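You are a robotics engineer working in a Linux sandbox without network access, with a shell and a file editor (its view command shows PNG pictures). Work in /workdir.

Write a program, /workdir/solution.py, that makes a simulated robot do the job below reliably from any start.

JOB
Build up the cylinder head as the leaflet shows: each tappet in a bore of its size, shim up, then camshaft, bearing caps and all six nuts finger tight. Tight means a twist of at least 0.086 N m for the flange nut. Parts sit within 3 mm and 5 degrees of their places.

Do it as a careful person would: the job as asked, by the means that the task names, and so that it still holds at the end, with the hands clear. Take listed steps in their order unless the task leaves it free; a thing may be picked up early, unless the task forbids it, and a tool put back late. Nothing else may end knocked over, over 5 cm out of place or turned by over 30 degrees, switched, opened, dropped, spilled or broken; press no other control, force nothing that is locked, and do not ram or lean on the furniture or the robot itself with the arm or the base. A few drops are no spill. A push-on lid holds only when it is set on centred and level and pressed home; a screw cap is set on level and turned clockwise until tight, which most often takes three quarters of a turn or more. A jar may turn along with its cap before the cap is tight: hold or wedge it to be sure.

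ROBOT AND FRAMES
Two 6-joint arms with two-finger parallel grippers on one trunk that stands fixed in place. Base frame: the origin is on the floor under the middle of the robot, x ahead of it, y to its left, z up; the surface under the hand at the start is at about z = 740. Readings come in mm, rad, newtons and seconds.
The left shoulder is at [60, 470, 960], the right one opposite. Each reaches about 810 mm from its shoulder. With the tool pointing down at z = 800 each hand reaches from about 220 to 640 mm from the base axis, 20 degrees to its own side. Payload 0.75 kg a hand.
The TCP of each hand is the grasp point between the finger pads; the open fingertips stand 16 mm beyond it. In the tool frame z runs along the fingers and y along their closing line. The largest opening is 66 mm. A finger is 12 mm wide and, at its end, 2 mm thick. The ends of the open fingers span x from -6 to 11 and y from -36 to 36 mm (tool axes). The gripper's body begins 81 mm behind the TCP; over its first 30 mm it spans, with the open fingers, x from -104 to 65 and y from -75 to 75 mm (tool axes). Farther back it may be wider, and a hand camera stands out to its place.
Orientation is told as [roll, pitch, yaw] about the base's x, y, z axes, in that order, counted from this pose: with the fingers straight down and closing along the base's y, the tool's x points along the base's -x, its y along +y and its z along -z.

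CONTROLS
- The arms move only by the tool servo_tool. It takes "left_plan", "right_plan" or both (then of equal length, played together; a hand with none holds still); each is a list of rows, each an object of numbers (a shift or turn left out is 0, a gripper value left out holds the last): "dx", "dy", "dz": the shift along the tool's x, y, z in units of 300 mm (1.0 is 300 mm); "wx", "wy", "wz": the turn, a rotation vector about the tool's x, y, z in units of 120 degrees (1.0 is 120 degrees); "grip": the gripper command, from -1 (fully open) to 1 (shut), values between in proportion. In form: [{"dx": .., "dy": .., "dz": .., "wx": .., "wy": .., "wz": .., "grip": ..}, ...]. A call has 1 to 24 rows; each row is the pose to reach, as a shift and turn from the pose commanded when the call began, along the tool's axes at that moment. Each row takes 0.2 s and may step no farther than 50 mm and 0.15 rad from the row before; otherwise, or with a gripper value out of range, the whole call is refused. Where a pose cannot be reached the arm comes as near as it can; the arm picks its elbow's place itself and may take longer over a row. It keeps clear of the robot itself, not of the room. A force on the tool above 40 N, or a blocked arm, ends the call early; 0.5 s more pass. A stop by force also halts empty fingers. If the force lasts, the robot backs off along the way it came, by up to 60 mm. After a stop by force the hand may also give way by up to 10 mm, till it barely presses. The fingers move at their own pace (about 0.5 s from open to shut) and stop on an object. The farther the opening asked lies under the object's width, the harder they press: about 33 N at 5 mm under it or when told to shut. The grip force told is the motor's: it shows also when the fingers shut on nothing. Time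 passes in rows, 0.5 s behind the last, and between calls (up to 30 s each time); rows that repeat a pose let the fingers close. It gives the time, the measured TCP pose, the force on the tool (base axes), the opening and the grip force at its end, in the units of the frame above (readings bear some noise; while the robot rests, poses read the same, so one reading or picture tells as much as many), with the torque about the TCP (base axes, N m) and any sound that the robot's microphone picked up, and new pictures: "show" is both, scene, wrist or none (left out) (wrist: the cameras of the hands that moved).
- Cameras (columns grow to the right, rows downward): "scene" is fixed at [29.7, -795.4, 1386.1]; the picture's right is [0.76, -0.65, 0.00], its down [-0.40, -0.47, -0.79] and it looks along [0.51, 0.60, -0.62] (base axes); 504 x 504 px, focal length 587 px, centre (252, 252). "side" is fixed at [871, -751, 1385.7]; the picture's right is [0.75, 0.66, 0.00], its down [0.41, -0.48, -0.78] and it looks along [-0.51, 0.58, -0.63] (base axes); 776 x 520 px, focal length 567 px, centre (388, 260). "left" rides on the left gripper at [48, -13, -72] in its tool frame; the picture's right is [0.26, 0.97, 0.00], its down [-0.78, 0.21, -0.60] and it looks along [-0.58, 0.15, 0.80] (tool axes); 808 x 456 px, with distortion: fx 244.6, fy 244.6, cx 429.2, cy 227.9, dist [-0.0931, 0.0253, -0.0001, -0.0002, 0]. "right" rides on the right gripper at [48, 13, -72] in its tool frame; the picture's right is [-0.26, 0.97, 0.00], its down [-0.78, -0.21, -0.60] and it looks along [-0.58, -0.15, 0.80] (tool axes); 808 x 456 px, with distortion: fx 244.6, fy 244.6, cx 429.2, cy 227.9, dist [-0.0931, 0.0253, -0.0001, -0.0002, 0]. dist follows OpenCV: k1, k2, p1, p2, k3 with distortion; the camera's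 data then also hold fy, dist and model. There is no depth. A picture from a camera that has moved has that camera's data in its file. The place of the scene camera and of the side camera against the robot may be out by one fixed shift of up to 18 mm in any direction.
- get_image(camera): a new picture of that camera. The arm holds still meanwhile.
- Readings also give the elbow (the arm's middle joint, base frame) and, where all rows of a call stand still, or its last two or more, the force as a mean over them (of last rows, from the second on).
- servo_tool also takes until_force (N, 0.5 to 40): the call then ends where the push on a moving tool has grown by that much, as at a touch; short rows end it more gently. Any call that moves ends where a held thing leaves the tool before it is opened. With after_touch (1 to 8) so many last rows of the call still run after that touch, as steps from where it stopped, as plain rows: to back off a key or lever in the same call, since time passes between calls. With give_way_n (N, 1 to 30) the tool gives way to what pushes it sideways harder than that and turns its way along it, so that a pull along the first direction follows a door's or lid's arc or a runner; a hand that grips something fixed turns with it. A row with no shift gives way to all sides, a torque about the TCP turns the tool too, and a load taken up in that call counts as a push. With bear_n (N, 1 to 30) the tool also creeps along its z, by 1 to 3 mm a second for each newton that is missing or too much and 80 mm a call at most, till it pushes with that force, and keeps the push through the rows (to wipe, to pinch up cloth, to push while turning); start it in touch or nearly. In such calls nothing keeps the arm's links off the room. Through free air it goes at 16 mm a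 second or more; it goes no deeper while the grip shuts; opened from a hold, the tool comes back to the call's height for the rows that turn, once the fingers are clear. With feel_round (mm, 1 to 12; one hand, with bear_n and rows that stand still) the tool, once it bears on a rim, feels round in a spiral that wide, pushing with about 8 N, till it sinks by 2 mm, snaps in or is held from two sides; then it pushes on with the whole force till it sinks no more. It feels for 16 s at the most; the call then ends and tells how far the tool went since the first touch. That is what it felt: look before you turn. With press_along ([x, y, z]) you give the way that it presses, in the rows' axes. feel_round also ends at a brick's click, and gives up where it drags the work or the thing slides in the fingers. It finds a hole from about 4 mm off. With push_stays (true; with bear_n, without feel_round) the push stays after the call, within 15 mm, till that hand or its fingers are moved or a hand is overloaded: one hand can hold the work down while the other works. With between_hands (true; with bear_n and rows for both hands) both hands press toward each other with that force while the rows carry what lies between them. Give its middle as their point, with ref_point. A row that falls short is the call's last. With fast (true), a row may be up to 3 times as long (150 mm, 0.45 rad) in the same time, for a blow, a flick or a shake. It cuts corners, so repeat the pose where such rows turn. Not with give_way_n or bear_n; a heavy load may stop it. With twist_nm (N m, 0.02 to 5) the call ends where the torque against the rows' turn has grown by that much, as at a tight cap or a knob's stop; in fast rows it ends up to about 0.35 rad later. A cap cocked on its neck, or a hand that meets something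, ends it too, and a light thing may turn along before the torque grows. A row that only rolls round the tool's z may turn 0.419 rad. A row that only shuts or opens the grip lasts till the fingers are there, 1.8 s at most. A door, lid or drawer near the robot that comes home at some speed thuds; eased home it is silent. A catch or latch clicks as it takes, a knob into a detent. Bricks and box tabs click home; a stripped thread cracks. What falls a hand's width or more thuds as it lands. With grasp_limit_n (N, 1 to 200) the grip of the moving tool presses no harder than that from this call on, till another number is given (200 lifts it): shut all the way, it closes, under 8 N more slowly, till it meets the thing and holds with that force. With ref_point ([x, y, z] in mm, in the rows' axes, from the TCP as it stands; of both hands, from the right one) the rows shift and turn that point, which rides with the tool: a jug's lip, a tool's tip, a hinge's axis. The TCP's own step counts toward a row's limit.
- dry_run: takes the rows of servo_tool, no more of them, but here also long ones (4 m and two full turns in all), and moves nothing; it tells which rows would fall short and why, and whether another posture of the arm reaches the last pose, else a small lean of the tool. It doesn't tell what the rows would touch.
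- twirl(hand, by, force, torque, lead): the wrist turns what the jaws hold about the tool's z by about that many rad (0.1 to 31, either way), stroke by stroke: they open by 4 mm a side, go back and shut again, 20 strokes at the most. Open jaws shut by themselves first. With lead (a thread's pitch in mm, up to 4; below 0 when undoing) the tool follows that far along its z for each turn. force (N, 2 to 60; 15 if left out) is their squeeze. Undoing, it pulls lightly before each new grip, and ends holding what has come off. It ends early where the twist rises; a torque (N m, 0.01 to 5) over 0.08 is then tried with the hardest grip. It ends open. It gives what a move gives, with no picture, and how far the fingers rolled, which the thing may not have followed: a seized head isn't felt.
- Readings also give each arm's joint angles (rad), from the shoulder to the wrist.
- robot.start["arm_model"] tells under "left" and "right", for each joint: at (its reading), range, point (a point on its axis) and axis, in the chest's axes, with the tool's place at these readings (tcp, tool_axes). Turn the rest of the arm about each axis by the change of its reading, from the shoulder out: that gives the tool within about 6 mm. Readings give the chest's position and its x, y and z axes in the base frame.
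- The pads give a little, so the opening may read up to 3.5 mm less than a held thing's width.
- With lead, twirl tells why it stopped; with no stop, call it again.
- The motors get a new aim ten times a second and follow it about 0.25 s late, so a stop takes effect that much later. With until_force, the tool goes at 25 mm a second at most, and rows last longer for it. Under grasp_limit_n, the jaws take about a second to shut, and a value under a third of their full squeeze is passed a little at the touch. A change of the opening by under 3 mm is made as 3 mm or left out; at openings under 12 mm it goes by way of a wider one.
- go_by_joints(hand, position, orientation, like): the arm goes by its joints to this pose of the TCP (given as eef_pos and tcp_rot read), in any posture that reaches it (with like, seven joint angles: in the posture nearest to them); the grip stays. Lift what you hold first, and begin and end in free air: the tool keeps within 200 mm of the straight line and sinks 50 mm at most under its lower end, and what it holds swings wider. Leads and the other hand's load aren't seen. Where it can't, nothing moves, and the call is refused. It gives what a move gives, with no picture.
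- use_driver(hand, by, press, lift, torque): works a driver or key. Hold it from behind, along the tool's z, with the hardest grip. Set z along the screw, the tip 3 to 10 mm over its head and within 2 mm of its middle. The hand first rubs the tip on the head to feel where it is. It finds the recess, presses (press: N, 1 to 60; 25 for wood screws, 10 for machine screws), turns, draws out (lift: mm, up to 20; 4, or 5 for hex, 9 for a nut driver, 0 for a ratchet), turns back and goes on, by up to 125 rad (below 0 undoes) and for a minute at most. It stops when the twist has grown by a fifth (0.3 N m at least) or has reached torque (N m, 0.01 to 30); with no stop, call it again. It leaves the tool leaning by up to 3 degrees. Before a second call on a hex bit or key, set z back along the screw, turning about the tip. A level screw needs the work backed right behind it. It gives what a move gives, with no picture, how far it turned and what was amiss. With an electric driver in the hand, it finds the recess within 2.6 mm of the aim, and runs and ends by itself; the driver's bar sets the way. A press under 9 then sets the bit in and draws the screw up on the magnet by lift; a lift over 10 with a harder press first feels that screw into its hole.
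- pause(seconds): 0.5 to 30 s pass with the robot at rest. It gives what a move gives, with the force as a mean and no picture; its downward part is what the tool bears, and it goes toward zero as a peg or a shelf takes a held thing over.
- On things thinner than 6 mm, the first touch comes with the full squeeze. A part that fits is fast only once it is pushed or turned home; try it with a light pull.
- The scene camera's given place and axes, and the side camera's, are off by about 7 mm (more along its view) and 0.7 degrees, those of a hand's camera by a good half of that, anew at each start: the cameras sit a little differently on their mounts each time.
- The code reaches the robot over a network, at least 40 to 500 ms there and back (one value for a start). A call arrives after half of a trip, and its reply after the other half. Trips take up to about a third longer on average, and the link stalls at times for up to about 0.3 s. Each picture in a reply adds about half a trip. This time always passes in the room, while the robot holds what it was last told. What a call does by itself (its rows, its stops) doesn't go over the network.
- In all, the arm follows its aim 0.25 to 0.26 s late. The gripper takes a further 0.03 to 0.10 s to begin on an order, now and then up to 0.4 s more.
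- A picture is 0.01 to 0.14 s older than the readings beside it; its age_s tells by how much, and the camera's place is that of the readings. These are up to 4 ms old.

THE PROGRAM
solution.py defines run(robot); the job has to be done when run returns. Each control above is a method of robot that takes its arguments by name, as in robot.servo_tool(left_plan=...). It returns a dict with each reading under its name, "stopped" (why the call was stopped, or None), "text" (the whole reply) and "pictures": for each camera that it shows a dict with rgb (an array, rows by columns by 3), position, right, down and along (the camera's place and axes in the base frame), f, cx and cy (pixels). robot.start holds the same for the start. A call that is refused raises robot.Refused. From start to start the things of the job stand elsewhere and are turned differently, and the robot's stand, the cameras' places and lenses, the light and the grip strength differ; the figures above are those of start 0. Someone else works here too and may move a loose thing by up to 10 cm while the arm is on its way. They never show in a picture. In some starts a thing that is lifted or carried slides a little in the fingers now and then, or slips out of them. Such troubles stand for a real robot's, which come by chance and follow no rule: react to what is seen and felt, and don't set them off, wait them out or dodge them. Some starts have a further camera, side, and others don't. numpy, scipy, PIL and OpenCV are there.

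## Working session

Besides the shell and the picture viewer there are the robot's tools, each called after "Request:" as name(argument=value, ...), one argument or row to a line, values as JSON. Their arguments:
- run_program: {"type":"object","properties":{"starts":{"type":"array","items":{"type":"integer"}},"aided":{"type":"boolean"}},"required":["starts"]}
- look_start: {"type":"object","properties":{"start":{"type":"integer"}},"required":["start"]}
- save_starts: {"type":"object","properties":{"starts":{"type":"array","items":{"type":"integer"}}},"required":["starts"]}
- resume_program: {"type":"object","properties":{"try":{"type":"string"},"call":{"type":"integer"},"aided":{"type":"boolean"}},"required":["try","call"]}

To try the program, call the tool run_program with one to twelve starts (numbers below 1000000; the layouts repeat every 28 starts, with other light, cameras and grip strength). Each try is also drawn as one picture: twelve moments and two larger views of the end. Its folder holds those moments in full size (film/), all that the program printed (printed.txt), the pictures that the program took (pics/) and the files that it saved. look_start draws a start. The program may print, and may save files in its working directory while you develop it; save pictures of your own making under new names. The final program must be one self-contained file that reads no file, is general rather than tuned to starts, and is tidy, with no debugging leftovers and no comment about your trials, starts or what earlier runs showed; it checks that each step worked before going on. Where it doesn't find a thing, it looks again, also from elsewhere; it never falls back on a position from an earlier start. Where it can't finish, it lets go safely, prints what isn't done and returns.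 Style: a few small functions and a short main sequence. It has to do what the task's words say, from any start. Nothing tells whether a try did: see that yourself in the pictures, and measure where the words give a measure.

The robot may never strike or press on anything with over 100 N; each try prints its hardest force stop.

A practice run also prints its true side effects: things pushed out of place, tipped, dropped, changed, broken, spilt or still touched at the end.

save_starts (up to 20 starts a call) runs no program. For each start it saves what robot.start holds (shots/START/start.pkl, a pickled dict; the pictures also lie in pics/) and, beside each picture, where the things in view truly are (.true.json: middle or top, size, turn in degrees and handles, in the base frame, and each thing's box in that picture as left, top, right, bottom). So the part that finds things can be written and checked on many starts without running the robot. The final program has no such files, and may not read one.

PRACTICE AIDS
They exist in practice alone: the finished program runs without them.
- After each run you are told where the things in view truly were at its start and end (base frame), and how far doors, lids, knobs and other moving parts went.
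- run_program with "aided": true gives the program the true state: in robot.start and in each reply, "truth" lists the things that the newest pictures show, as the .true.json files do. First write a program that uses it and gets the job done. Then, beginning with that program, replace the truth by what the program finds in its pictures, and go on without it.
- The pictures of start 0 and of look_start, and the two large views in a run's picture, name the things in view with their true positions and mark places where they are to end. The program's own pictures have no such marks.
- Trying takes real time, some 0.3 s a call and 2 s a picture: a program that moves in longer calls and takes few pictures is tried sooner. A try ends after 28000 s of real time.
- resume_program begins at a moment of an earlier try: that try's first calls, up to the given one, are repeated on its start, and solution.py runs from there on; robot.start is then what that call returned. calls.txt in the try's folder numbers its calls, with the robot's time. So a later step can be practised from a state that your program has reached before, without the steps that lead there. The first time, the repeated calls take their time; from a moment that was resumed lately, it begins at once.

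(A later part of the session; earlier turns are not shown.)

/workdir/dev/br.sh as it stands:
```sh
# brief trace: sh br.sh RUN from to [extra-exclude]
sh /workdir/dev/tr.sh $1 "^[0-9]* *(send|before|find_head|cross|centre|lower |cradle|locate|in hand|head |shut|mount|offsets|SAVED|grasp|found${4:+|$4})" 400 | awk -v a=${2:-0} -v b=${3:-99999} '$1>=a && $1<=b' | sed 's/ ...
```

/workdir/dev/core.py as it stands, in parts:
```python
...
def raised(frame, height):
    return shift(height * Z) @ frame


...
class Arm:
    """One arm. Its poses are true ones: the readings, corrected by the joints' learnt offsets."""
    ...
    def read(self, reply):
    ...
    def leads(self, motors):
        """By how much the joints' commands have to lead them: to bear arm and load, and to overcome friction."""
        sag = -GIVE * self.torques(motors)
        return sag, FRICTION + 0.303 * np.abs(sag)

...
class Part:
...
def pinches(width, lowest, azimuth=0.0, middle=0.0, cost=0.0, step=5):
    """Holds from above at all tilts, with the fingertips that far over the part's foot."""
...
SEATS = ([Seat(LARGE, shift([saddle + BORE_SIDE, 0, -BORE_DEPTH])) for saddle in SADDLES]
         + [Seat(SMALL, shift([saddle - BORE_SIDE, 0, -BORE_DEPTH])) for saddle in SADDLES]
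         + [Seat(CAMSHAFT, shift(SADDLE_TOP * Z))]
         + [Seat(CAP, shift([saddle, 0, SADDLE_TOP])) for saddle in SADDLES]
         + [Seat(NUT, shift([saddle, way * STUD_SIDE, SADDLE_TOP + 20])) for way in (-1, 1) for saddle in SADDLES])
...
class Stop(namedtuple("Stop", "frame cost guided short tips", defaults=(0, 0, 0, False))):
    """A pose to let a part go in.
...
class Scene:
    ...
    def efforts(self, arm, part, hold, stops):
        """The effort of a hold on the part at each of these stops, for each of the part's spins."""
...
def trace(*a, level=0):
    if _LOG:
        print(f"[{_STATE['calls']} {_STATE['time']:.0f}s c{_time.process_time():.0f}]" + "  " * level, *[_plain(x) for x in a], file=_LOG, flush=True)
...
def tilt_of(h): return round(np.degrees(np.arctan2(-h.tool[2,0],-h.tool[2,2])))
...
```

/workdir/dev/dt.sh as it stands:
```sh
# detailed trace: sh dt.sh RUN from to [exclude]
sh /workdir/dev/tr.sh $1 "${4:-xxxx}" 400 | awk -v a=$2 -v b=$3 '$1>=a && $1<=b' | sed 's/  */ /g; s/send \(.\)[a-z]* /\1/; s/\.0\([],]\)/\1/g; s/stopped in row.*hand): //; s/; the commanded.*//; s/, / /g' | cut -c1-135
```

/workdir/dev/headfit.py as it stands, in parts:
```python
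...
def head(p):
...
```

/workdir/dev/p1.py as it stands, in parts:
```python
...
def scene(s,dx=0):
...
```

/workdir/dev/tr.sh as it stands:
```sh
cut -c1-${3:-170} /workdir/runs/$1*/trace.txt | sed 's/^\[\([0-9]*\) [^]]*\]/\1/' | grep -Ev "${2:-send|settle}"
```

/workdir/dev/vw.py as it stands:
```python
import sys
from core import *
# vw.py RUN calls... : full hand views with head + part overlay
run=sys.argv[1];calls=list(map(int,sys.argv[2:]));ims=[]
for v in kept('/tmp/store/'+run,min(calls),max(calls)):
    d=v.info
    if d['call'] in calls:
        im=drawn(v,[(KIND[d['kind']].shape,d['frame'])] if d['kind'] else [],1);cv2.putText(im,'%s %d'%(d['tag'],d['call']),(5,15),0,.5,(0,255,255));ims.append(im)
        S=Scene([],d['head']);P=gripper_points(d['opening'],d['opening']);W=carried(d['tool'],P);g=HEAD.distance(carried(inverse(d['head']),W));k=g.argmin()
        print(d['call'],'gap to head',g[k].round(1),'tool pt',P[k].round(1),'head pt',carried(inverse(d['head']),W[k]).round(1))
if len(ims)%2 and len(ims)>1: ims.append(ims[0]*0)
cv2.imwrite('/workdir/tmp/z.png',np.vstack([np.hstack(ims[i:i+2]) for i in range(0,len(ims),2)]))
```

View /workdir/tmp/z.png

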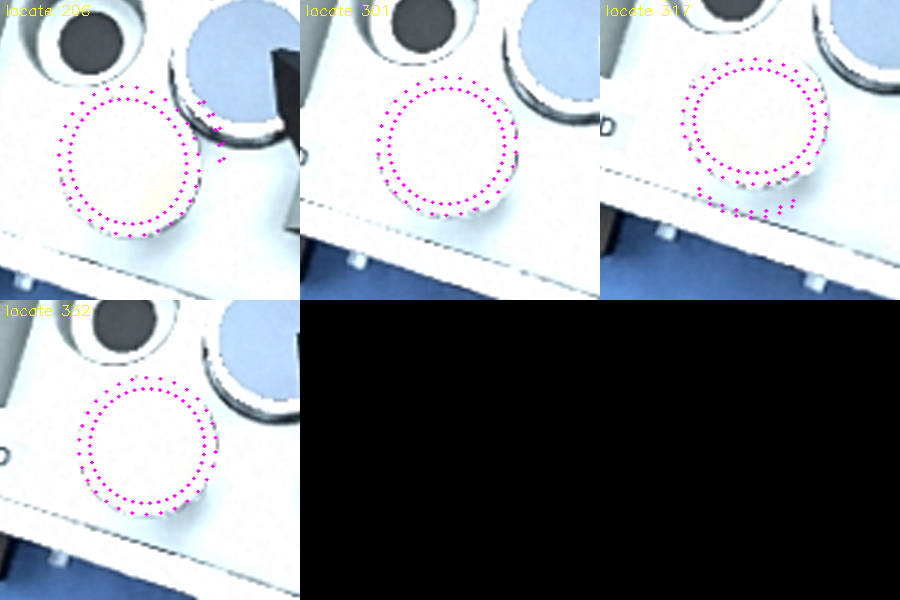

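```bash
cd /workdir && sh dev/dt.sh 035_start67 180 209 | head -60; sh dev/br.sh 035_start67 400 500 | head -30
```

```text
180 r2 at [591.5 -87.6 850.3] e [1 -35 -2 5 1 -5] q [649 985 717 -45 1015 -364] w 31.6 F [8.4 5.1 -0.1] 
180 centre [-0.8 -1.7 -2.9]
181 r2 at [591.9 -85.7 854.2] e [1 -33 -12 7 -2 -2] q [651 985 706 -46 1022 -362] w 31.6 F [-5.5 -4.4 -3] 
181 centre [-0.3 0.3 0.9]
182 in hand (68 0.84) [-0.1 0.6 0 0.3 0.1 0.2] w 31.6 lean 10.11 TRUE [599 -82 830] yaw 11.0 tilt 10 off [-3.1 -5.1 -0.5]
182 head (175 0.76) [-0 -0.2 0 0.1 -0.2 -0.2]
182 centre [-0.3 -0 1]
182 lower [-0.3 -0 11.3] strain 0.0
183 r2 at [592.3 -85.4 853.2] e [-4 -7 -14 8 -1 -6] q [651 985 709 -47 1014 -360] w 31.6 F [-5 -3.5 0.8] 
183 lower [0.2 0.3 10.4] strain 3.33
184 r2 at [591.9 -87.1 847.5] e [0 -5 -13 -2 6 1] q [646 986 725 -37 1001 -368] w 31.6 F [5.7 2.8 1.7] 
184 lower [-0.4 -1.3 4.6] strain 4.88
185 r2 at [592.9 -86.8 844.5] e [4 -8 -12 -2 -8 4] q [646 994 720 -38 998 -369] w 31.6 F [-12.6 -10.5 1.8] 
185 lower [0.7 -1 1.6] strain 1.67
186 r2 at [593.2 -86.5 844.3] e [0 -6 -8 -2 -4 1] q [646 994 721 -37 994 -369] w 31.6 F [-8.3 -5.7 3.5] 
186 lower [1 -0.6 1.5] strain 4.46
187 r2 at [593.2 -86.5 844.3] e [-0 -3 -6 0 -7 -1] q [646 994 721 -37 994 -368] w 31.6 F [-6.9 -4.1 2.6] 
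187 lower [1 -0.6 1.5] strain 6.82
188 r2 at [593.3 -86.4 844.2] e [-0 -2 -5 -0 -9 0] q [646 995 719 -37 995 -368] w 31.6 F [-2.9 -1.9 4.8] 
188 lower [1.1 -0.5 1.4] strain 8.23
189 r2 at [593.5 -86.2 844.1] e [-0 1 -8 -0 -5 1] q [646 995 721 -37 991 -369] w 31.6 F [-3 -1.3 4.9] 
189 lower [1.4 -0.3 1.3] strain 10.99
190 r2 at [593.6 -86 844] e [-0 2 -4 -0 -8 -0] q [646 996 719 -37 992 -369] w 31.6 F [-5.1 -2.3 6.5] 
190 lower [1.5 -0.1 1.2] strain 11.66
191 r2 at [593.7 -85.9 843.9] e [0 5 -9 -1 -5 0] q [646 995 722 -36 988 -369] w 31.6 F [-8.7 -5.7 6.3] 
191 lower [1.6 0.1 1] strain 14.53
192 in hand (57 0.83) [0.1 -3.1 -0 0.6 0.2 0.1] w 31.6 lean 11.49 TRUE [600 -82 821] yaw 11.0 tilt 12 off [-2.3 -5.2 -1.7]
192 head (139 0.63) [-0.1 -0.3 0.1 0.2 -0.6 -0.9]
192 lowered [0.2 3.5 -0.1 -0.8 -1.2 1.6]
193 r4 at [592.7 -85.1 844.3] e [-1 -33 -6 -4 -5 -0] q [647 995 721 -32 992 -369] w 37.6 F [1.4 0.8 -0.1] 
194 r6 at [593.3 -84.1 879.4] e [0 -60 -9 -4 2 -0] q [646 975 642 -27 1087 -372] w 37.6 F [0.3 0.7 -4] 
195 head (206 0.79) [0.1 -0.2 0.1 0.2 -0.6 -1.1]
195 inspect (59 0.76) [-6.4 9.9 -39.3 -1.1 -0.4 9.9] TRUE [600 -82 821] yaw 11.0 tilt 12 off [-3.2 -5.8 -0.8]
195 PLAN large tappet [597.4 -90.5 807] right 8.59 tilt 25 
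195 cross right 920 [593.6 -84.7 890]
196 r4 at [594.3 -83.1 923.1] e [-1 -5 -18 2 11 -4] q [647 980 489 -27 1224 -374] w 37.6 F [-11.2 -8 -1.7] 
197 r3 at [590.2 -87.8 923.2] e [4 -24 21 -8 -10 14] q [687 1000 447 -168 1289 -84] w 37.6 F [2.3 1.3 1.6] 
198 r4 at [594.5 -84.9 895.6] e [2 4 -20 -3 7 -2] q [688 1023 496 -176 1213 -60] w 37.6 F [2.4 0.8 2.4] 
199 r1 at [594.6 -85.1 890.9] e [2 -12 -1 -3 -4 0] q [687 1040 477 -176 1225 -62] w 60.6 F [-11.2 -9.1 -1.2] 
200 locate (68 0.74) [0.2 0.2 -0.1 1.4 -0.3 -0.5]
201 r1 at [594.6 -85 890.9] e [2 -13 1 -3 -5 0] q [687 1041 475 -176 1226 -62] w 37.6 F [-4.2 -3.6 1.2] 
202 r7 at [594.6 -84.4 849.5] e [-0 -17 -1 -3 -2 4] q [687 1071 550 -177 1136 -48] w 37.6 F [4.4 3.4 1.8] 
203 locate (70 0.74) [-0 0.3 -0.1 -0.9 0.1 0.6]
203 centre [0.1 -0.1 4.3]
203 lower [0.1 -0.1 4.3] strain 0.0
204 r2 at [593.6 -84.9 841] e [2 -3 -26 -5 15 5] q [687 1070 579 -178 1111 -46] w 37.5 F [3.8 3.4 2.2] 
204 lower [-0.9 -0.6 -4.2] strain 7.21
204 centre [-0.9 -0.6 -4.2]
205 r2 at [596.1 -83.2 854.3] e [3 -30 -1 -4 -5 1] q [688 1066 546 -180 1133 -40] w 37.6 F [-7.1 -5.7 -1.7] 
205 centre [1.7 1.2 9.1]
206 r2 at [593.9 -85.5 849] e [3 -36 2 -2 -2 -0] q [688 1071 550 -183 1143 -46] w 37.6 F [-1.1 -2.4 -0.9] 
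206 centre [-0.6 -1.3 3.9]
207 locate (67 0.71) [0 -0.1 0.1 0.2 0 -0.5]
207 grasp error [-0.2 -0.5 0.2 0 1.3 4.4] TRUE [600 -82 821] yaw 11.0 tilt 12 off [-2.4 -5.5 -1.1]
207 TROUBLE the fingers missed the large tappet
208 PLAN large tappet [598.1 -90.2 806.7] left inf tilt -40 
208 LOST large tappet [598.1 -90.2 806.7] TRUE [600 -82 821] yaw 11.0 tilt 12 off [-2.4 -5.5 -1.1]
208 TROUBLE no way to bring the large tappet to its place
209 cross right 920 [562 -160.6 922.7]
400 IDENTIFIED (41, 0.67) 2.53 [773.4 -172.5 754.9] 99.91 T[600, -176, 811] 0
402 BARE []
402 PLAN large tappet [768.2 -160.2 757.2] left inf tilt 0 FALLEN
402 LOST large tappet [768.2 -160.2 757.2] T[600, -176, 811] 0
402 TROUBLE no way to bring the large tappet to its place
410 LOST large tappet [782.4 -180 759.8] T[600, -176, 811] 0
411 NOT IDENTIFIED
418 LOST large tappet [593 -68.3 801.4] T[600, -84, 811] 0
419 IDENTIFIED (41, 0.84) 12.76 [596.9 -89.6 811.3] 0.87 T[600, -84, 811] 0
422 inspect (61, 0.85) [-0.3 -0.2 -89 -0.1 -0.8 -0.8] T[600, -84, 811] 0
422 PLAN large tappet [532 254.3 743.4] left 1.89 tilt 40 
435 STOP seat [598 2.6 805.1] lean 0.0 0 hand 39.72 40.0
452 lowered [-0.1 0.7 -0 -0.2 -0.3 -1.2]
455 inspect (63, 0.88) [-0.2 0.1 0 -0.1 0.1 -0.2] T[600, 8, 811] 0
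455 PLAN small tappet [555.4 186.8 741.5] left 3.33 tilt 30 
471 STOP relay [565.1 10.8 812.4] lean 0.0 0 hand 30.1 30.0
483 lowered [-0.2 0 -0.1 0.8 0 0.6]
485 PLAN small tappet [566.1 9.9 813.7] right 1.85 tilt -40 
492 !! stopped the force on the tool passed its limit at 50 N (the readings are from after the stop)
492 TROUBLE the force on the tool passed its limit at 50 N (the readings are from after the stop)
495 PLAN small tappet [566.7 10.5 811.7] right 2.04 tilt 50 
```

```bash
cd /workdir && cat > tmp/a.py <<'E'
from p1 import *
for s in (11,23,12,21,16,6,18):
  S=scene(s);o=[]
  for i,seat in enumerate(SEATS[:6]):
    part=Part(seat.kind,S.head@seat.frame);w=seat.kind.holds[0].width;r=[]
    for low,short in ((16,0),(20,0),(20,2.5),(20,5),(22,5),(22,7.3)):
        b=min((S.efforts(a,part,h,[Stop(raised(part.frame,8),0,0,short)]).min(),a.side[0],tilt_of(h)) for a in S.arms for h in pinches(w,low))
        r.append('%s%d:%.1f'%(b[1],b[2],b[0]))
    if float(r[1].split(':')[1])>.5: print(s,i,r)
E
dev/py ../tmp/a.py; sh dev/dt.sh 035_start67 484 495; sh dev/dt.sh 035_start67 620 629
```

```text
11 0 ['l-40:inf', 'l-40:inf', 'l-40:inf', 'r10:2.3', 'r10:1.3', 'r10:0.7']
11 1 ['l-40:inf', 'l-40:inf', 'l-40:inf', 'l-40:inf', 'l-40:inf', 'l-40:inf']
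23 0 ['l-40:inf', 'l-40:inf', 'l-40:inf', 'l-40:inf', 'l-40:inf', 'l-40:inf']
23 1 ['l-40:inf', 'l50:1.3', 'l50:0.5', 'l50:0.4', 'l55:0.3', 'l55:0.3']
12 0 ['l-40:inf', 'l-40:inf', 'l-40:inf', 'l-40:inf', 'l-40:inf', 'l60:2.5']
12 5 ['l-40:inf', 'l-40:inf', 'r55:1.4', 'r55:1.2', 'r55:1.1', 'r55:1.1']
21 0 ['l45:1.1', 'l45:1.0', 'l50:0.2', 'l50:0.2', 'l50:0.2', 'l50:0.2']
21 4 ['r45:0.8', 'r45:0.6', 'r50:0.2', 'r50:0.1', 'r50:0.1', 'r50:0.1']
21 5 ['l-40:inf', 'l-40:inf', 'l-40:inf', 'l35:2.4', 'l25:2.0', 'l40:1.6']
16 1 ['l45:1.4', 'l45:1.2', 'l50:0.2', 'l50:0.2', 'l50:0.2', 'l50:0.2']
6 0 ['l-40:inf', 'r5:2.6', 'r5:2.6', 'r10:0.8', 'r10:0.5', 'r10:0.1']
484 l4 at [561.5 13.3 845.7] e [1 -28 -27 -1 10 -0] q [-722 987 776 1 863 -128] w 43.6 F [5.3 -4.4 -0.4] 
485 l6 at [561.5 13.8 882.2] e [-1 -49 -27 -1 9 4] q [-722 948 730 -1 944 -126] w 43.6 F [-0.9 0.7 -4] 
485 PLAN small tappet [566.1 9.9 813.7] right 1.85 tilt -40 
485 cross left 780 [330 430 1030]
486 l21 at [330.1 430.5 1030.9] e [2 -19 2 2 3 -1] q [-171 -512 2200 43 1115 -288] w 43.6 F [4.5 -1.3 1.6] 
486 cross right 920 [555.6 8.1 888.6]
487 r24 at [539.7 -221 1040] e [0 -4 -15 2 -1 -6] q [595 321 1293 -322 1042 -1178] w 65.6 F [-6.3 -4.9 -2] 
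488 r20 at [556.3 9.7 923.3] e [1 -11 -8 -4 -3 -7] q [906 1012 533 -510 1030 -2328] w 65.6 F [-7.7 -11.3 -0.9] 
489 r4 at [555.2 7.8 885.6] e [-4 -12 -7 9 -2 -4] q [908 1021 639 -551 944 -2268] w 66.0 F [-6.5 -4.7 6.7] 
490 r1 at [556.2 4.2 885.5] e [-1 -10 -11 10 -9 -6] q [905 1018 643 -552 951 -2266] w 58.2 F [-5.8 -3.1 11.8] 
491 locate (72 1.0) [0 -0 0 -0.7 -0.5 -2]
492 !! stopped the force on the tool passed its limit at 50 N (the readings are from after the stop)
492 r1 at [557.9 -3.9 886.3] e [6 -4 -15 16 -34 -20] q [898 1013 648 -557 976 -2252] w 40.0 F [-0.1 1 0.5] the force on the tool passed
492 TROUBLE the force on the tool passed its limit at 50 N (the readings are from after the stop)
494 r6 at [559.5 -1.8 947.9] e [0 24 -24 3 19 -9] q [898 970 540 -527 1066 -2318] w 40.0 F [-9 -12.1 -2] 
495 PLAN small tappet [566.7 10.5 811.7] right 2.04 tilt 50 
495 cross right 920 [558.7 9.8 889.5]
620 l2 at [585.4 279 774.5] e [-8 2 -29 -35 -24 24] q [-189 791 1414 -633 736 1253] w 43.6 F [-7.6 1.9 2.9] 
620 centre [-5 3.2 -4.5]
621 l2 at [587.3 277.5 776.2] e [-3 -29 -26 -44 -16 36] q [-193 791 1406 -621 735 1238] w 43.6 F [-3.1 0.7 -2.2] 
621 centre [-3 1.8 -2.8]
622 l2 at [587.7 277.9 776.6] e [-1 -28 -27 -31 -12 23] q [-191 790 1407 -627 735 1245] w 43.6 F [-3.6 0.7 -2.1] 
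622 centre [-2.6 2.2 -2.4]
623 l2 at [587.8 278 776.6] e [-4 -29 -26 -29 -11 22] q [-191 791 1406 -627 735 1245] w 43.6 F [-2.5 0.4 -1.8] 
623 lower [-2.5 2.3 -2.4] strain 0.0
623 centre [-2.5 2.3 -2.4]
624 l2 at [587.2 278.8 776.3] e [-3 -28 -24 -44 -13 38] q [-192 790 1405 -611 739 1228] w 43.6 F [-3.6 1 -2.2] 
624 centre [-3.2 3.1 -2.7]
625 l2 at [587.2 278.8 776.4] e [-5 -15 -25 -39 -14 32] q [-192 790 1405 -611 739 1228] w 43.6 F [-4.3 1.1 -0.2] 
625 centre [-3.2 3.1 -2.6]
626 l2 at [586.8 278.5 776.1] e [-5 -7 -26 -40 -16 29] q [-193 790 1405 -608 740 1228] w 43.6 F [-2.4 0.1 0.7] 
626 centre [-3.6 2.9 -2.9]
627 l2 at [586.7 278.7 776] e [-5 -17 -27 -42 -15 29] q [-194 790 1405 -605 740 1225] w 43.6 F [-3.9 0.7 -0.8] 
627 centre [-3.7 3.1 -3]
628 l2 at [587.1 278.2 776] e [-5 -12 -26 -36 -16 23] q [-193 791 1403 -609 740 1229] w 43.6 F [1.7 0.3 0.7] 
629 locate (91 0.97) [-0 -0 0 0 -0 -0.5]
629 grasp error [-0.3 -2.8 0.5 -4.5 1.8 -0.5] TRUE [590 279 757] yaw -71.0 tilt 0 off [ 1.7 -6.5 0.4]
629 TROUBLE the fingers missed the small tappet
```

```bash
cd /workdir && sh dev/dt.sh 035_start67 609 619 "cross"; dev/py vw.py 035_start67 629; sh dev/dt.sh 035_start62 88 99
```

```text
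609 r6 at [595.3 -148.3 878.8] e [-1 -54 -5 21 1 -16] q [410 705 1300 800 632 -1283] w 35.6 F [0.9 1 -3.6] 
610 head (202 0.79) [-0.2 0.2 -0.2 -0.3 -0.4 0.9]
610 inspect (59 0.82) [-0.1 -0.2 0 0.2 -0.3 -0.2] TRUE [600 -136 811] yaw -54.0 tilt 0 off [-3.3 -5.5 -0.6]
610 SAVED seat4 610
610 PLAN small tappet [592.8 274.1 741.3] left 3.4 tilt 30 
611 r2 at [597.3 -148.1 900] e [0 -57 -4 7 -0 -4] q [409 680 1270 752 670 -1219] w 35.6 F [0.8 -0.6 -4.6] 
612 r17 at [331.2 -430 1028.5] e [-0 -27 1 -5 8 10] q [208 -505 2197 -80 1060 184] w 35.6 F [4.9 1.5 1.4] 
613 l18 at [583.9 284.2 818.8] e [-2 5 -33 -41 -20 32] q [-178 697 1425 -594 810 1205] w 43.6 F [-6.5 0.6 1.7] 
614 l1 at [587.2 284.3 819.6] e [-4 -3 -15 -41 -29 33] q [-175 706 1407 -594 819 1205] w 55.5 F [-9.1 0.3 0.7] 
615 locate (83 0.9) [-0 -0.1 0 0.7 -1.6 3]
616 l1 at [587.3 284.4 819.7] e [-5 -2 -16 -38 -28 33] q [-174 705 1408 -597 818 1205] w 43.6 F [-2.7 -0.3 1.4] 
617 l6 at [581.6 281.4 786.5] e [-3 4 -17 -49 -21 41] q [-184 756 1436 -630 752 1253] w 43.6 F [1.3 0.2 1.9] 
618 locate (90 0.96) [0 -0 0.1 0.2 -0 0.2]
618 centre [-8.8 5.6 7.5]
619 l2 at [582.8 280.2 778.7] e [-7 5 -33 -38 -21 27] q [-187 775 1429 -633 740 1255] w 43.6 F [-6.5 1.3 1.1] 
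619 centre [-7.7 4.4 -0.3]
629 gap to head 212.3 tool pt [-104.  -24.  -90.] head pt [337.8  11.8  91.6]
88 l23 at [329.8 428.9 1030.1] e [13 -23 3 -12 -0 13] q [-206 -503 2182 47 1109 -243] w 40.6 F [4.7 -1.6 1] 
88 cross right 780 [521.8 -98.7 896.7]
89 r21 at [521.9 -98.3 898.4] e [3 -9 -10 0 -1 0] q [677 923 641 -30 1521 -146] w 65.9 F [-12.9 -10.3 -1.4] 
90 r1 at [521.7 -98.4 898.2] e [3 -7 -14 0 2 -0] q [677 921 645 -30 1518 -146] w 61.1 F [-2.5 -2.9 0.3] 
91 locate (77 0.99) [-0 0 0 -0.6 1.5 -2.4]
92 r1 at [521.8 -98.3 898.3] e [3 -8 -11 0 0 -0] q [677 922 643 -30 1520 -146] w 49.0 F [-7.8 -5.9 -0.5] 
93 r7 at [520.2 -98.6 858.5] e [1 -7 -5 1 1 3] q [679 930 761 -34 1396 -140] w 49.0 F [-6 -5.5 -0.1] 
94 locate (80 0.93) [-0 0.1 0 0.6 -0.2 2.5]
94 centre [-0.7 -1 6.6]
95 r2 at [521.9 -97 856.2] e [3 -13 -3 0 -8 -0] q [679 941 746 -31 1396 -141] w 49.0 F [-12.3 -9.4 -1.1] 
95 centre [1 0.7 4.3]
96 r2 at [520.9 -97.4 854.2] e [2 -7 -2 -4 7 2] q [679 941 753 -31 1393 -140] w 49.0 F [1.1 1.1 2.3] 
96 centre [-0 0.2 2.3]
96 lower [-0 0.2 2.3] strain 1.92
97 r2 at [520.5 -98.2 849.6] e [0 -10 1 -2 -4 -2] q [679 948 755 -33 1391 -141] w 49.0 F [2.1 1.9 2] 
97 lower [-0.4 -0.7 -2.2] strain 0.0
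97 centre [-0.4 -0.7 -2.2]
98 r2 at [521.7 -96.7 853.6] e [2 -35 -4 0 -3 3] q [679 951 737 -31 1402 -141] w 49.0 F [-6.8 -4.6 -2.2] 
98 centre [0.8 0.9 1.7]
99 locate (80 0.93) [-0 0.1 -0.1 -0.7 0.2 -1.9]
99 grasp error [0.1 0 0.1 2.2 0.1 3.4] TRUE [516 -106 827] yaw -128.0 tilt 0 off [ 2.9 6.7 -0.9]
99 TROUBLE the fingers missed the large tappet
```

View /workdir/tmp/z.png

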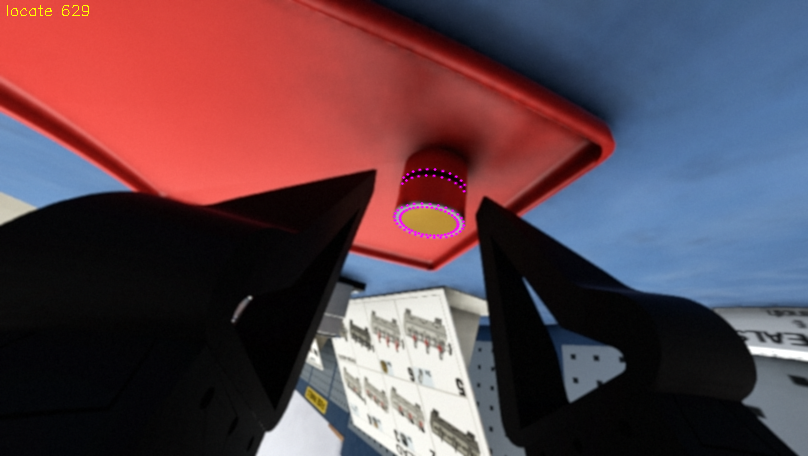

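```bash
cd /workdir && sh dev/dt.sh 035_start67 455 560 | grep -E "^[0-9]+ l[0-9]+ at" | awk 'NR%5==0' | cut -c1-90; grep -n "stopped" runs/035_start67/trace.txt | head -2; sed -n '490,494p' runs/035_start67/calls.txt | cut -c1-300; sh dev/dt.sh 035_start77 792 803; sh dev/dt.sh 035_start80 778 785 "send"
```

```text
461 l1 at [552.7 191.6 818.1] e [-1 -9 -3 -4 -2 5] q [-359 701 1432 -616 741 1147] w 43.5 
467 l2 at [552.8 190.1 779.4] e [-3 -3 -19 4 -2 -5] q [-361 775 1440 -676 667 1228] w 43.5
474 l7 at [562 14.5 871.9] e [-2 -5 -8 1 -4 3] q [-718 962 734 -10 933 -129] w 26.7 F [3.3
481 l2 at [562.6 12.6 848.9] e [0 -1 4 -5 -9 -4] q [-721 991 756 -2 880 -125] w 26.6 F [-2
535 l19 at [612.6 206.1 821.1] e [-4 -14 -1 17 -13 -18] q [-503 788 1250 367 690 -848] w 4
542 l2 at [613.1 206.6 783.2] e [1 -12 -1 13 -11 -11] q [-502 859 1250 402 630 -897] w 43.
548 l6 at [612.9 204.7 817.8] e [0 -63 8 9 -9 -9] q [-509 817 1196 361 755 -843] w 26.7 F 
556 l2 at [560.1 13.9 868] e [-4 -31 22 2 -17 -2] q [-727 1007 648 15 1017 -134] w 26.7 F 
837:[492 1414s c711] !! stopped stopped in row 1 (right hand): the force on the tool passed its limit at 50 N (the readings are from after the stop); the commanded pose is now the measured one
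838:[492 1414s c711]     send right 1 at [557.9 -3.9 886.3] e [6 -4 -15 16 -34 -20] q [898 1013 648 -557 976 -2252] w 40.0 F [-0.1, 1.0, 0.5] stopped in row 1 (right hand): the force on the tool passed its limit at 50 N (the readings are from after the stop); the commanded pose is now the measured one
490 1412.5 s servo_tool
491 1412.8 s get_image
492 1414.1 s servo_tool
493 1414.4 s get_image
494 1416.6 s servo_tool
792 l20 at [623.6 49 888.1] e [5 -2 -28 -14 8 6] q [-533 1010 692 -568 851 808] w 12.2 F [-12.4 6 0.5] 
793 l20 at [624.1 48.3 888.5] e [5 -6 -19 -14 4 5] q [-533 1015 683 -568 854 809] w 12.2 F [-11.7 5.4 0.5] 
794 l20 at [624.3 48 888] e [4 -8 -17 -9 4 -1] q [-532 1017 681 -574 853 815] w 12.2 F [-11.8 6.6 -0.5] 
795 l20 at [623.6 49.1 887.1] e [5 -3 -25 -17 5 9] q [-533 1012 690 -566 851 806] w 12.2 F [-12.4 6.2 -0.9] 
796 l20 at [623.9 48.3 887.3] e [6 1 -37 -11 20 1] q [-534 1008 702 -572 836 814] w 12.2 F [-12.2 6.1 1.1] 
797 l20 at [623.7 49 885.8] e [5 -4 -28 -16 8 5] q [-533 1013 693 -568 847 811] w 13.9 F [-18.1 11.2 1.9] 
798 l20 at [624 48.3 887.3] e [5 -6 -21 -14 6 3] q [-533 1015 687 -569 850 812] w 12.2 F [-12.7 7.2 -0.4] 
799 l20 at [623.5 49.5 886.2] e [4 -1 -33 -13 9 -1] q [-532 1010 698 -571 846 817] w 12.2 F [-14.3 8.1 0.8] 
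800 l20 at [623.6 49 885.7] e [4 -0 -37 -7 15 -2] q [-532 1010 703 -577 839 818] w 13.9 F [-12.9 6.6 -0.2] 
801 !! stopped the force on the tool passed its limit at 40 N (the readings are from after the stop)
801 l20 at [623.9 50.5 882.7] e [8 10 -66 -23 43 44] q [-536 999 732 -561 811 772] w 23.8 F [-10.6 4.9 -0.4] the force on the tool pass
801 TROUBLE the force on the tool passed its limit at 40 N (the readings are from after the stop)
803 l7 at [627.5 49.2 944.2] e [-1 -45 18 -4 -8 8] q [-535 957 621 -509 913 688] w 23.8 F [-1.3 0.9 -3.9] 
778 fine 12.1 [0.04 -0.12 0.06]
780 fine 12.2 [-0.05 -0.01 0.3]
781 fine 13.7 [0.09 -0.14 0.23]
784 head (95 0.94) [-0.2 0.1 0 0.1 0.2 -0.3]
784 inspect (48 0.98) [1.3 8.4 -9.8 -1.4 0.4 1.2] TRUE [473 -160 868] yaw 60.0 tilt 0 off [ 3.7 0.3 -0.3]
784 TROUBLE the flange nut is not tight
785 strokes cost 0.02
```

```bash
cd /workdir && cat > dev/dr.py <<'E'
from core import *
import re,sys,glob
A=Arm.__new__(Arm);A.weight=0;A.shoulder=np.zeros(3)
for f in sorted(glob.glob('/workdir/runs/%s*/trace.txt'%sys.argv[1])):
  for side in('left','right'):
    R=[]
    for m in re.finditer(r'\[(\d+) [^\]]*\] +send %s (\d+) at \[(.*?)\] e \[(.*?)\] q \[(.*?)\]'%side,open(f).read()):
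        e,q=(np.array(m[i].split(),float) for i in(4,5))
        if int(m[2])>3 and int(m[2])!=20: R.append(np.r_[int(m[1]),e-1000*A.leads(q/1000)[0]])
    R=np.array(R);print(f[-12:-10],side[0],' '.join('%d:%s'%(k,','.join('%d'%x for x in np.median(R[R[:,0]//200==k//200][:,[1,4,6]],0).round())) for k in range(0,1400,200) if (R[:,0]//200==k//200).sum()>6))
E
dev/py dr.py 035
```

```text
57 l 0:0,1,0 200:0,0,0
57 r 0:0,0,0 200:0,-1,1 400:0,0,-1
60 l 0:0,0,0 200:0,-1,0
60 r 0:0,0,-2 200:0,-1,0 400:0,2,-1
62 l 0:0,1,0 200:0,1,1 400:0,0,-1
62 r 0:0,1,0 200:0,-1,0 400:0,0,1 600:0,0,0 800:1,0,3 1000:4,-1,4
63 l 0:-1,1,-2 200:0,1,0 400:0,1,-2 600:-1,-1,-1 800:0,-1,3 1000:-2,-1,0
63 r 0:-1,2,-4 200:0,0,1 400:0,0,-1 600:1,0,1 800:1,1,1 1000:3,-1,8
67 l 0:0,0,0 400:0,1,-1
67 r 0:0,0,0 200:0,1,-2 400:0,2,-2
68 l 0:0,1,0 200:0,1,-4 400:-1,0,-4 600:-3,0,-6
68 r 0:3,-2,1 200:0,-1,2 400:0,0,0 600:2,-1,3
77 l 0:0,1,-2 200:-1,-1,2 400:-1,-1,-1 600:0,1,-4 800:0,0,0 1000:0,-2,2 1200:0,0,-2
77 r 0:-1,4,-3 200:0,-1,1 400:0,0,-1 600:0,-1,2 800:0,-1,-1 1000:0,0,3 1200:1,-5,3
80 l 0:0,0,1 200:0,0,-1
80 r 0:-2,1,-3 200:0,-1,0 400:0,0,0 600:0,-2,1 800:0,-1,0 1000:1,-2,2
```

```bash
cd /workdir && sh dev/dt.sh 035_start60 566 740 "send|cross|centre|lower |head" | cut -c1-150 | awk 'NR<22 || NR%4==0'; dev/py vw.py 035_start60 583 588 725
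```

```text
567 in hand (34 0.5) [0.3 1.4 -0.3 -1.2 -0.3 1.8] w 15.0 lean 0.79 TRUE [454 79 892] yaw 90.0 tilt 1 off [-6.6 -2.8 -0.1]
569 in hand (33 0.49) [0.4 1.5 -0.4 -1.2 -0.3 1.8] w 15.0 lean 0.49 TRUE [455 80 891] yaw 89.0 tilt 0 off [-6.7 -2.7 -0.8]
583 in hand (26 0.93) [0.6 -9 -0.8 0.4 -0.2 -1.2] w 15.0 lean 11.33 TRUE [451 82 853] yaw 90.0 tilt 1 off [-7.2 -2.8 -1.5]
583 TROUBLE the bearing cap has slid in the fingers
584 PLAN bearing cap [443.5 79 836.5] left 1.83 tilt 0 
584 STOP seat [446.4 78.7 843.7] lean 0.0 0 hand 47.74 59.03
588 in hand (37 0.55) [0.2 12.4 0.1 -1.4 -0.4 4.7] w 15.0 lean 12.64 TRUE [452 81 915] yaw 89.0 tilt 11 off [-4.3 -3.3 -5.2]
588 TROUBLE the bearing cap has slid in the fingers
589 PLAN bearing cap [445.8 78.3 905.8] left 1.34 tilt -10 
589 STOP seat [446.4 78.7 843.7] lean 0.0 0 hand 59.26 46.62
591 in hand (27 0.69) [0.2 -1.2 0.1 0 0 -0.4] w 15.0 lean 0.93 TRUE [454 79 908] yaw 89.0 tilt 2 off [-7.9 -2.6 0.8]
593 in hand (35 0.53) [0.1 -1.7 0 0 0.1 -0.5] w 15.0 lean 0.81 TRUE [456 80 891] yaw 89.0 tilt 1 off [-7.9 -2. -1.4]
596 in hand (36 0.53) [-0.1 -1.6 -0.1 0 0.1 -0.5] w 15.0 lean 1.04 TRUE [456 81 889] yaw 89.0 tilt 1 off [-7.8 -2.2 -1.6]
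628 in hand (40 0.58) [-0.3 -1.4 -0.3 0.1 0.2 -0.5] w 15.0 lean 1.5 TRUE [455 81 886] yaw 89.0 tilt 2 off [-7.3 -2.5 -1.2]
628 lowered [1.2 -0.6 -0.4 0.3 0.5 31.9]
630 in hand (36 0.53) [-0.2 -1.3 -0.3 0.3 0.1 -0.8] w 15.0 lean 0.87 TRUE [456 81 891] yaw 89.0 tilt 1 off [-8.5 -2.5 -2.7]
631 in hand (38 0.56) [-0.3 -1.4 -0.4 0.4 0.2 -0.9] w 15.0 lean 0.88 TRUE [456 81 891] yaw 89.0 tilt 1 off [-8.2 -2.4 -2.8]
664 in hand (37 0.54) [-0.5 -1.1 -0.4 0.5 0.2 -0.8] w 15.0 lean 1.67 TRUE [456 81 886] yaw 90.0 tilt 2 off [-7.4 -3.1 -1.5]
664 lowered [0.8 -1 -0.1 1 1.5 31.9]
666 in hand (37 0.54) [-0.7 -1.2 -0.4 0.6 0.2 -0.9] w 15.0 lean 1.25 TRUE [454 82 890] yaw 90.0 tilt 1 off [-7.4 -3.4 -1. ]
667 in hand (36 0.53) [-0.8 -1.2 -0.4 0.6 0.2 -1] w 15.0 lean 1.42 TRUE [454 82 890] yaw 90.0 tilt 1 off [-7.3 -3.5 -1. ]
715 in hand (38 0.56) [-0.6 -1.2 -0.2 0.7 0.2 -1.1] w 15.0 lean 1.9 TRUE [455 80 893] yaw 89.0 tilt 0 off [-7. -3.3 -0.6]
725 TROUBLE the bearing cap would not go down
729 TROUBLE the bearing cap has slid in the fingers
732 TROUBLE the bearing cap has slid in the fingers
736 TROUBLE the bearing cap has slid in the fingers
739 TROUBLE the bearing cap has slid in the fingers
583 gap to head 3.9 tool pt [ 3.2 -7.5 16.8] head pt [84.6 21.6 42.5]
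588 gap to head 36.2 tool pt [ 7.8  7.5 16.8] head pt [98.3 23.  97.4]
725 gap to head 9.8 tool pt [ 7.8  7.5 16.8] head pt [97.5 20.4 70.7]
```

View /workdir/tmp/z.png

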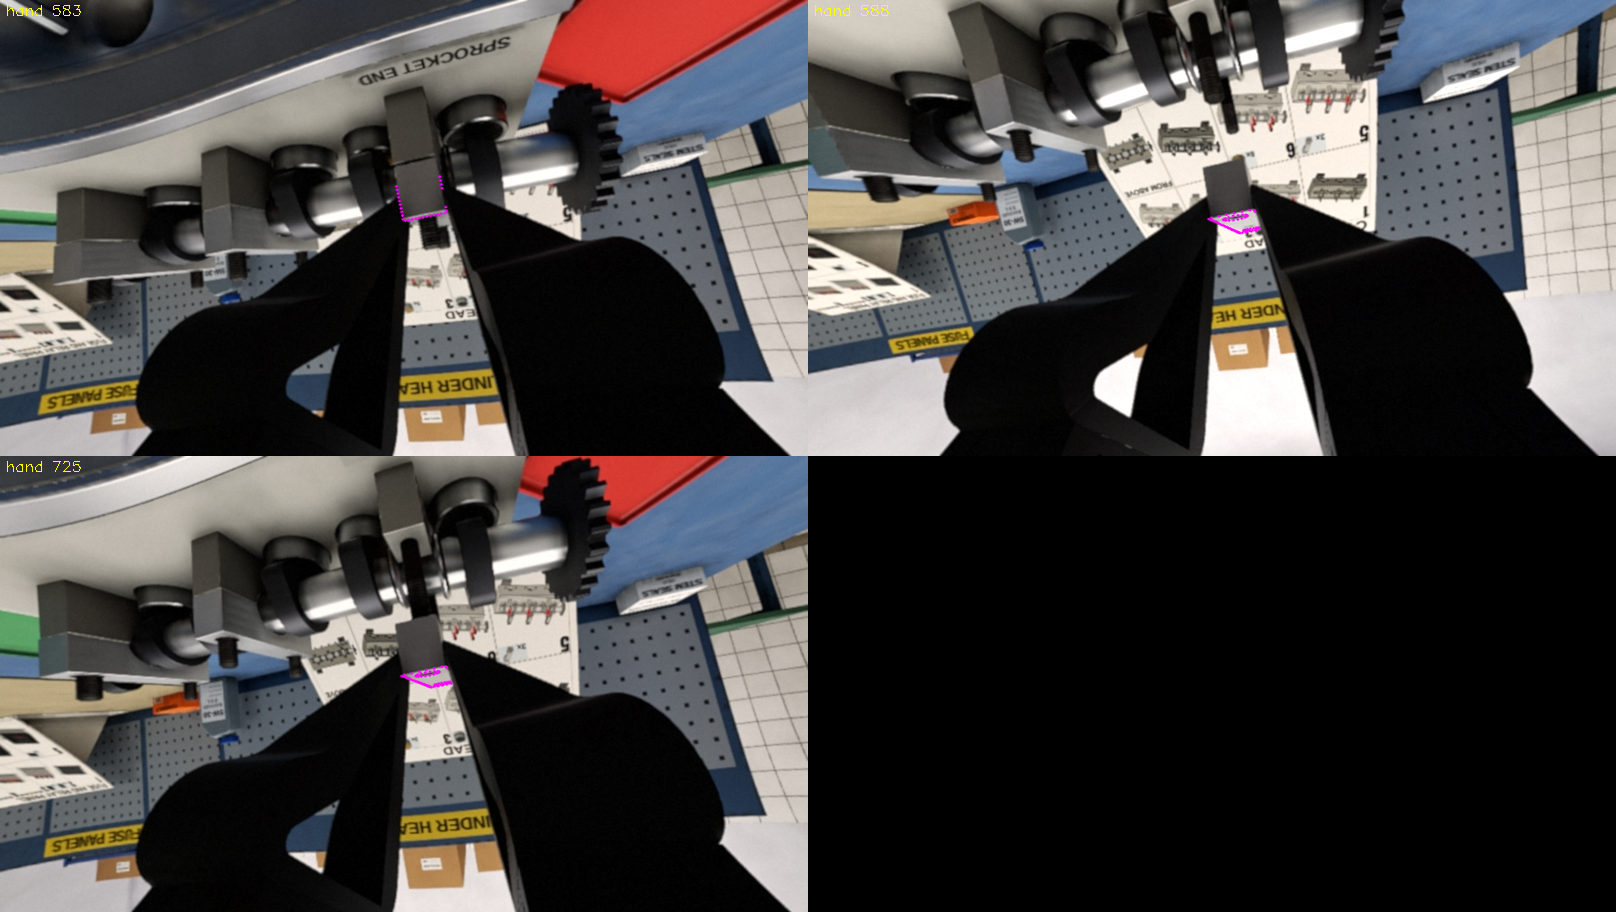

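```bash
cd /workdir && sh dev/dt.sh 035_start60 726 740 "send|cross|centre|lower |head|TROUBLE|PLAN" | cut -c1-120; cat dev/h1.py
```

```text
726 STOP seat [446.4 78.7 843.7] lean 0.0 0 hand 48.52 46.62
729 in hand (44 0.63) [-1.9 -1.5 -1.3 -2.3 -1.8 4] w 15.0 lean 9.75 TRUE [458 80 909] yaw 90.0 tilt 1 off [-9.8 -2.1 0.3
730 STOP seat [446.4 78.7 843.7] lean 0.0 0 hand 48.03 49.08
732 in hand (27 0.68) [-0.1 -0.1 -0.1 -3 -2.5 5.4] w 15.0 lean 16.65 TRUE [466 77 903] yaw 92.0 tilt 2 off [-15. -0.3 1.
733 STOP relay [517.7 -323 742] lean 0.0 0 hand 47.08 50.89
736 in hand (12 0.92) [-0 -2.5 0.3 2.1 -0.8 4.5] w 15.0 lean 32.61 TRUE [537 -333 771] yaw 53.0 tilt 0 off [-21. 10.9 5.
737 STOP relay [509.5 -380.7 742] lean 0.0 0 hand 48.37 57.81
739 in hand (14 0.64) [0.6 3.6 -1.6 -0.1 3.4 5.3] w 15.0 lean 49.3 TRUE [594 -473 787] yaw 57.0 tilt 15 off [-31.1 14.7 
from core import *
import sys,core
def seqs(run,kinds):
    cur=[]
    for v in kept('/tmp/store/'+run):
        d=v.info
        if d.get('tag')=='hand' and d['kind'] in kinds: cur.append(v)
        elif cur: yield cur;cur=[]
    if cur: yield cur
def truth_of(d,F):
    K=KIND[d['kind']];c=carried(F,K.shape.middle)
    t=[t for t in d['truth'] or [] if t['name']==K.name]
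    return min(t,key=lambda t:length(t['centre']-c)) if t else None
if __name__=='__main__':
  kinds=[k for k in KIND if sys.argv[1] in k]
  for run in sys.argv[2:]:
    for seq in seqs(run,kinds):
        g0=g=inverse(seq[0].info['guess'])@seq[0].info['tool'];o=[]
        for v in seq:
            d=v.info;K=KIND[d['kind']]
            m=find_in_hand(v,K.shape,d['tool']@inverse(g),IN_HAND,g@shift(PAD))
            if m.share>.3: g=inverse(m.frame)@d['tool']
            dv=deviation(g0@shift(PAD),g@shift(PAD));t=truth_of(d,m.frame)
            o.append('%.2f r%.1f x%.1f z%.1f L%.0f/%s'%(m.share,dv[1],dv[3],dv[5],np.degrees(lean(m.frame)),t and t['tilt']))
        print(run[:3],seq[0].info['call'],d['kind'][:5],' | '.join(o[:6]))
```

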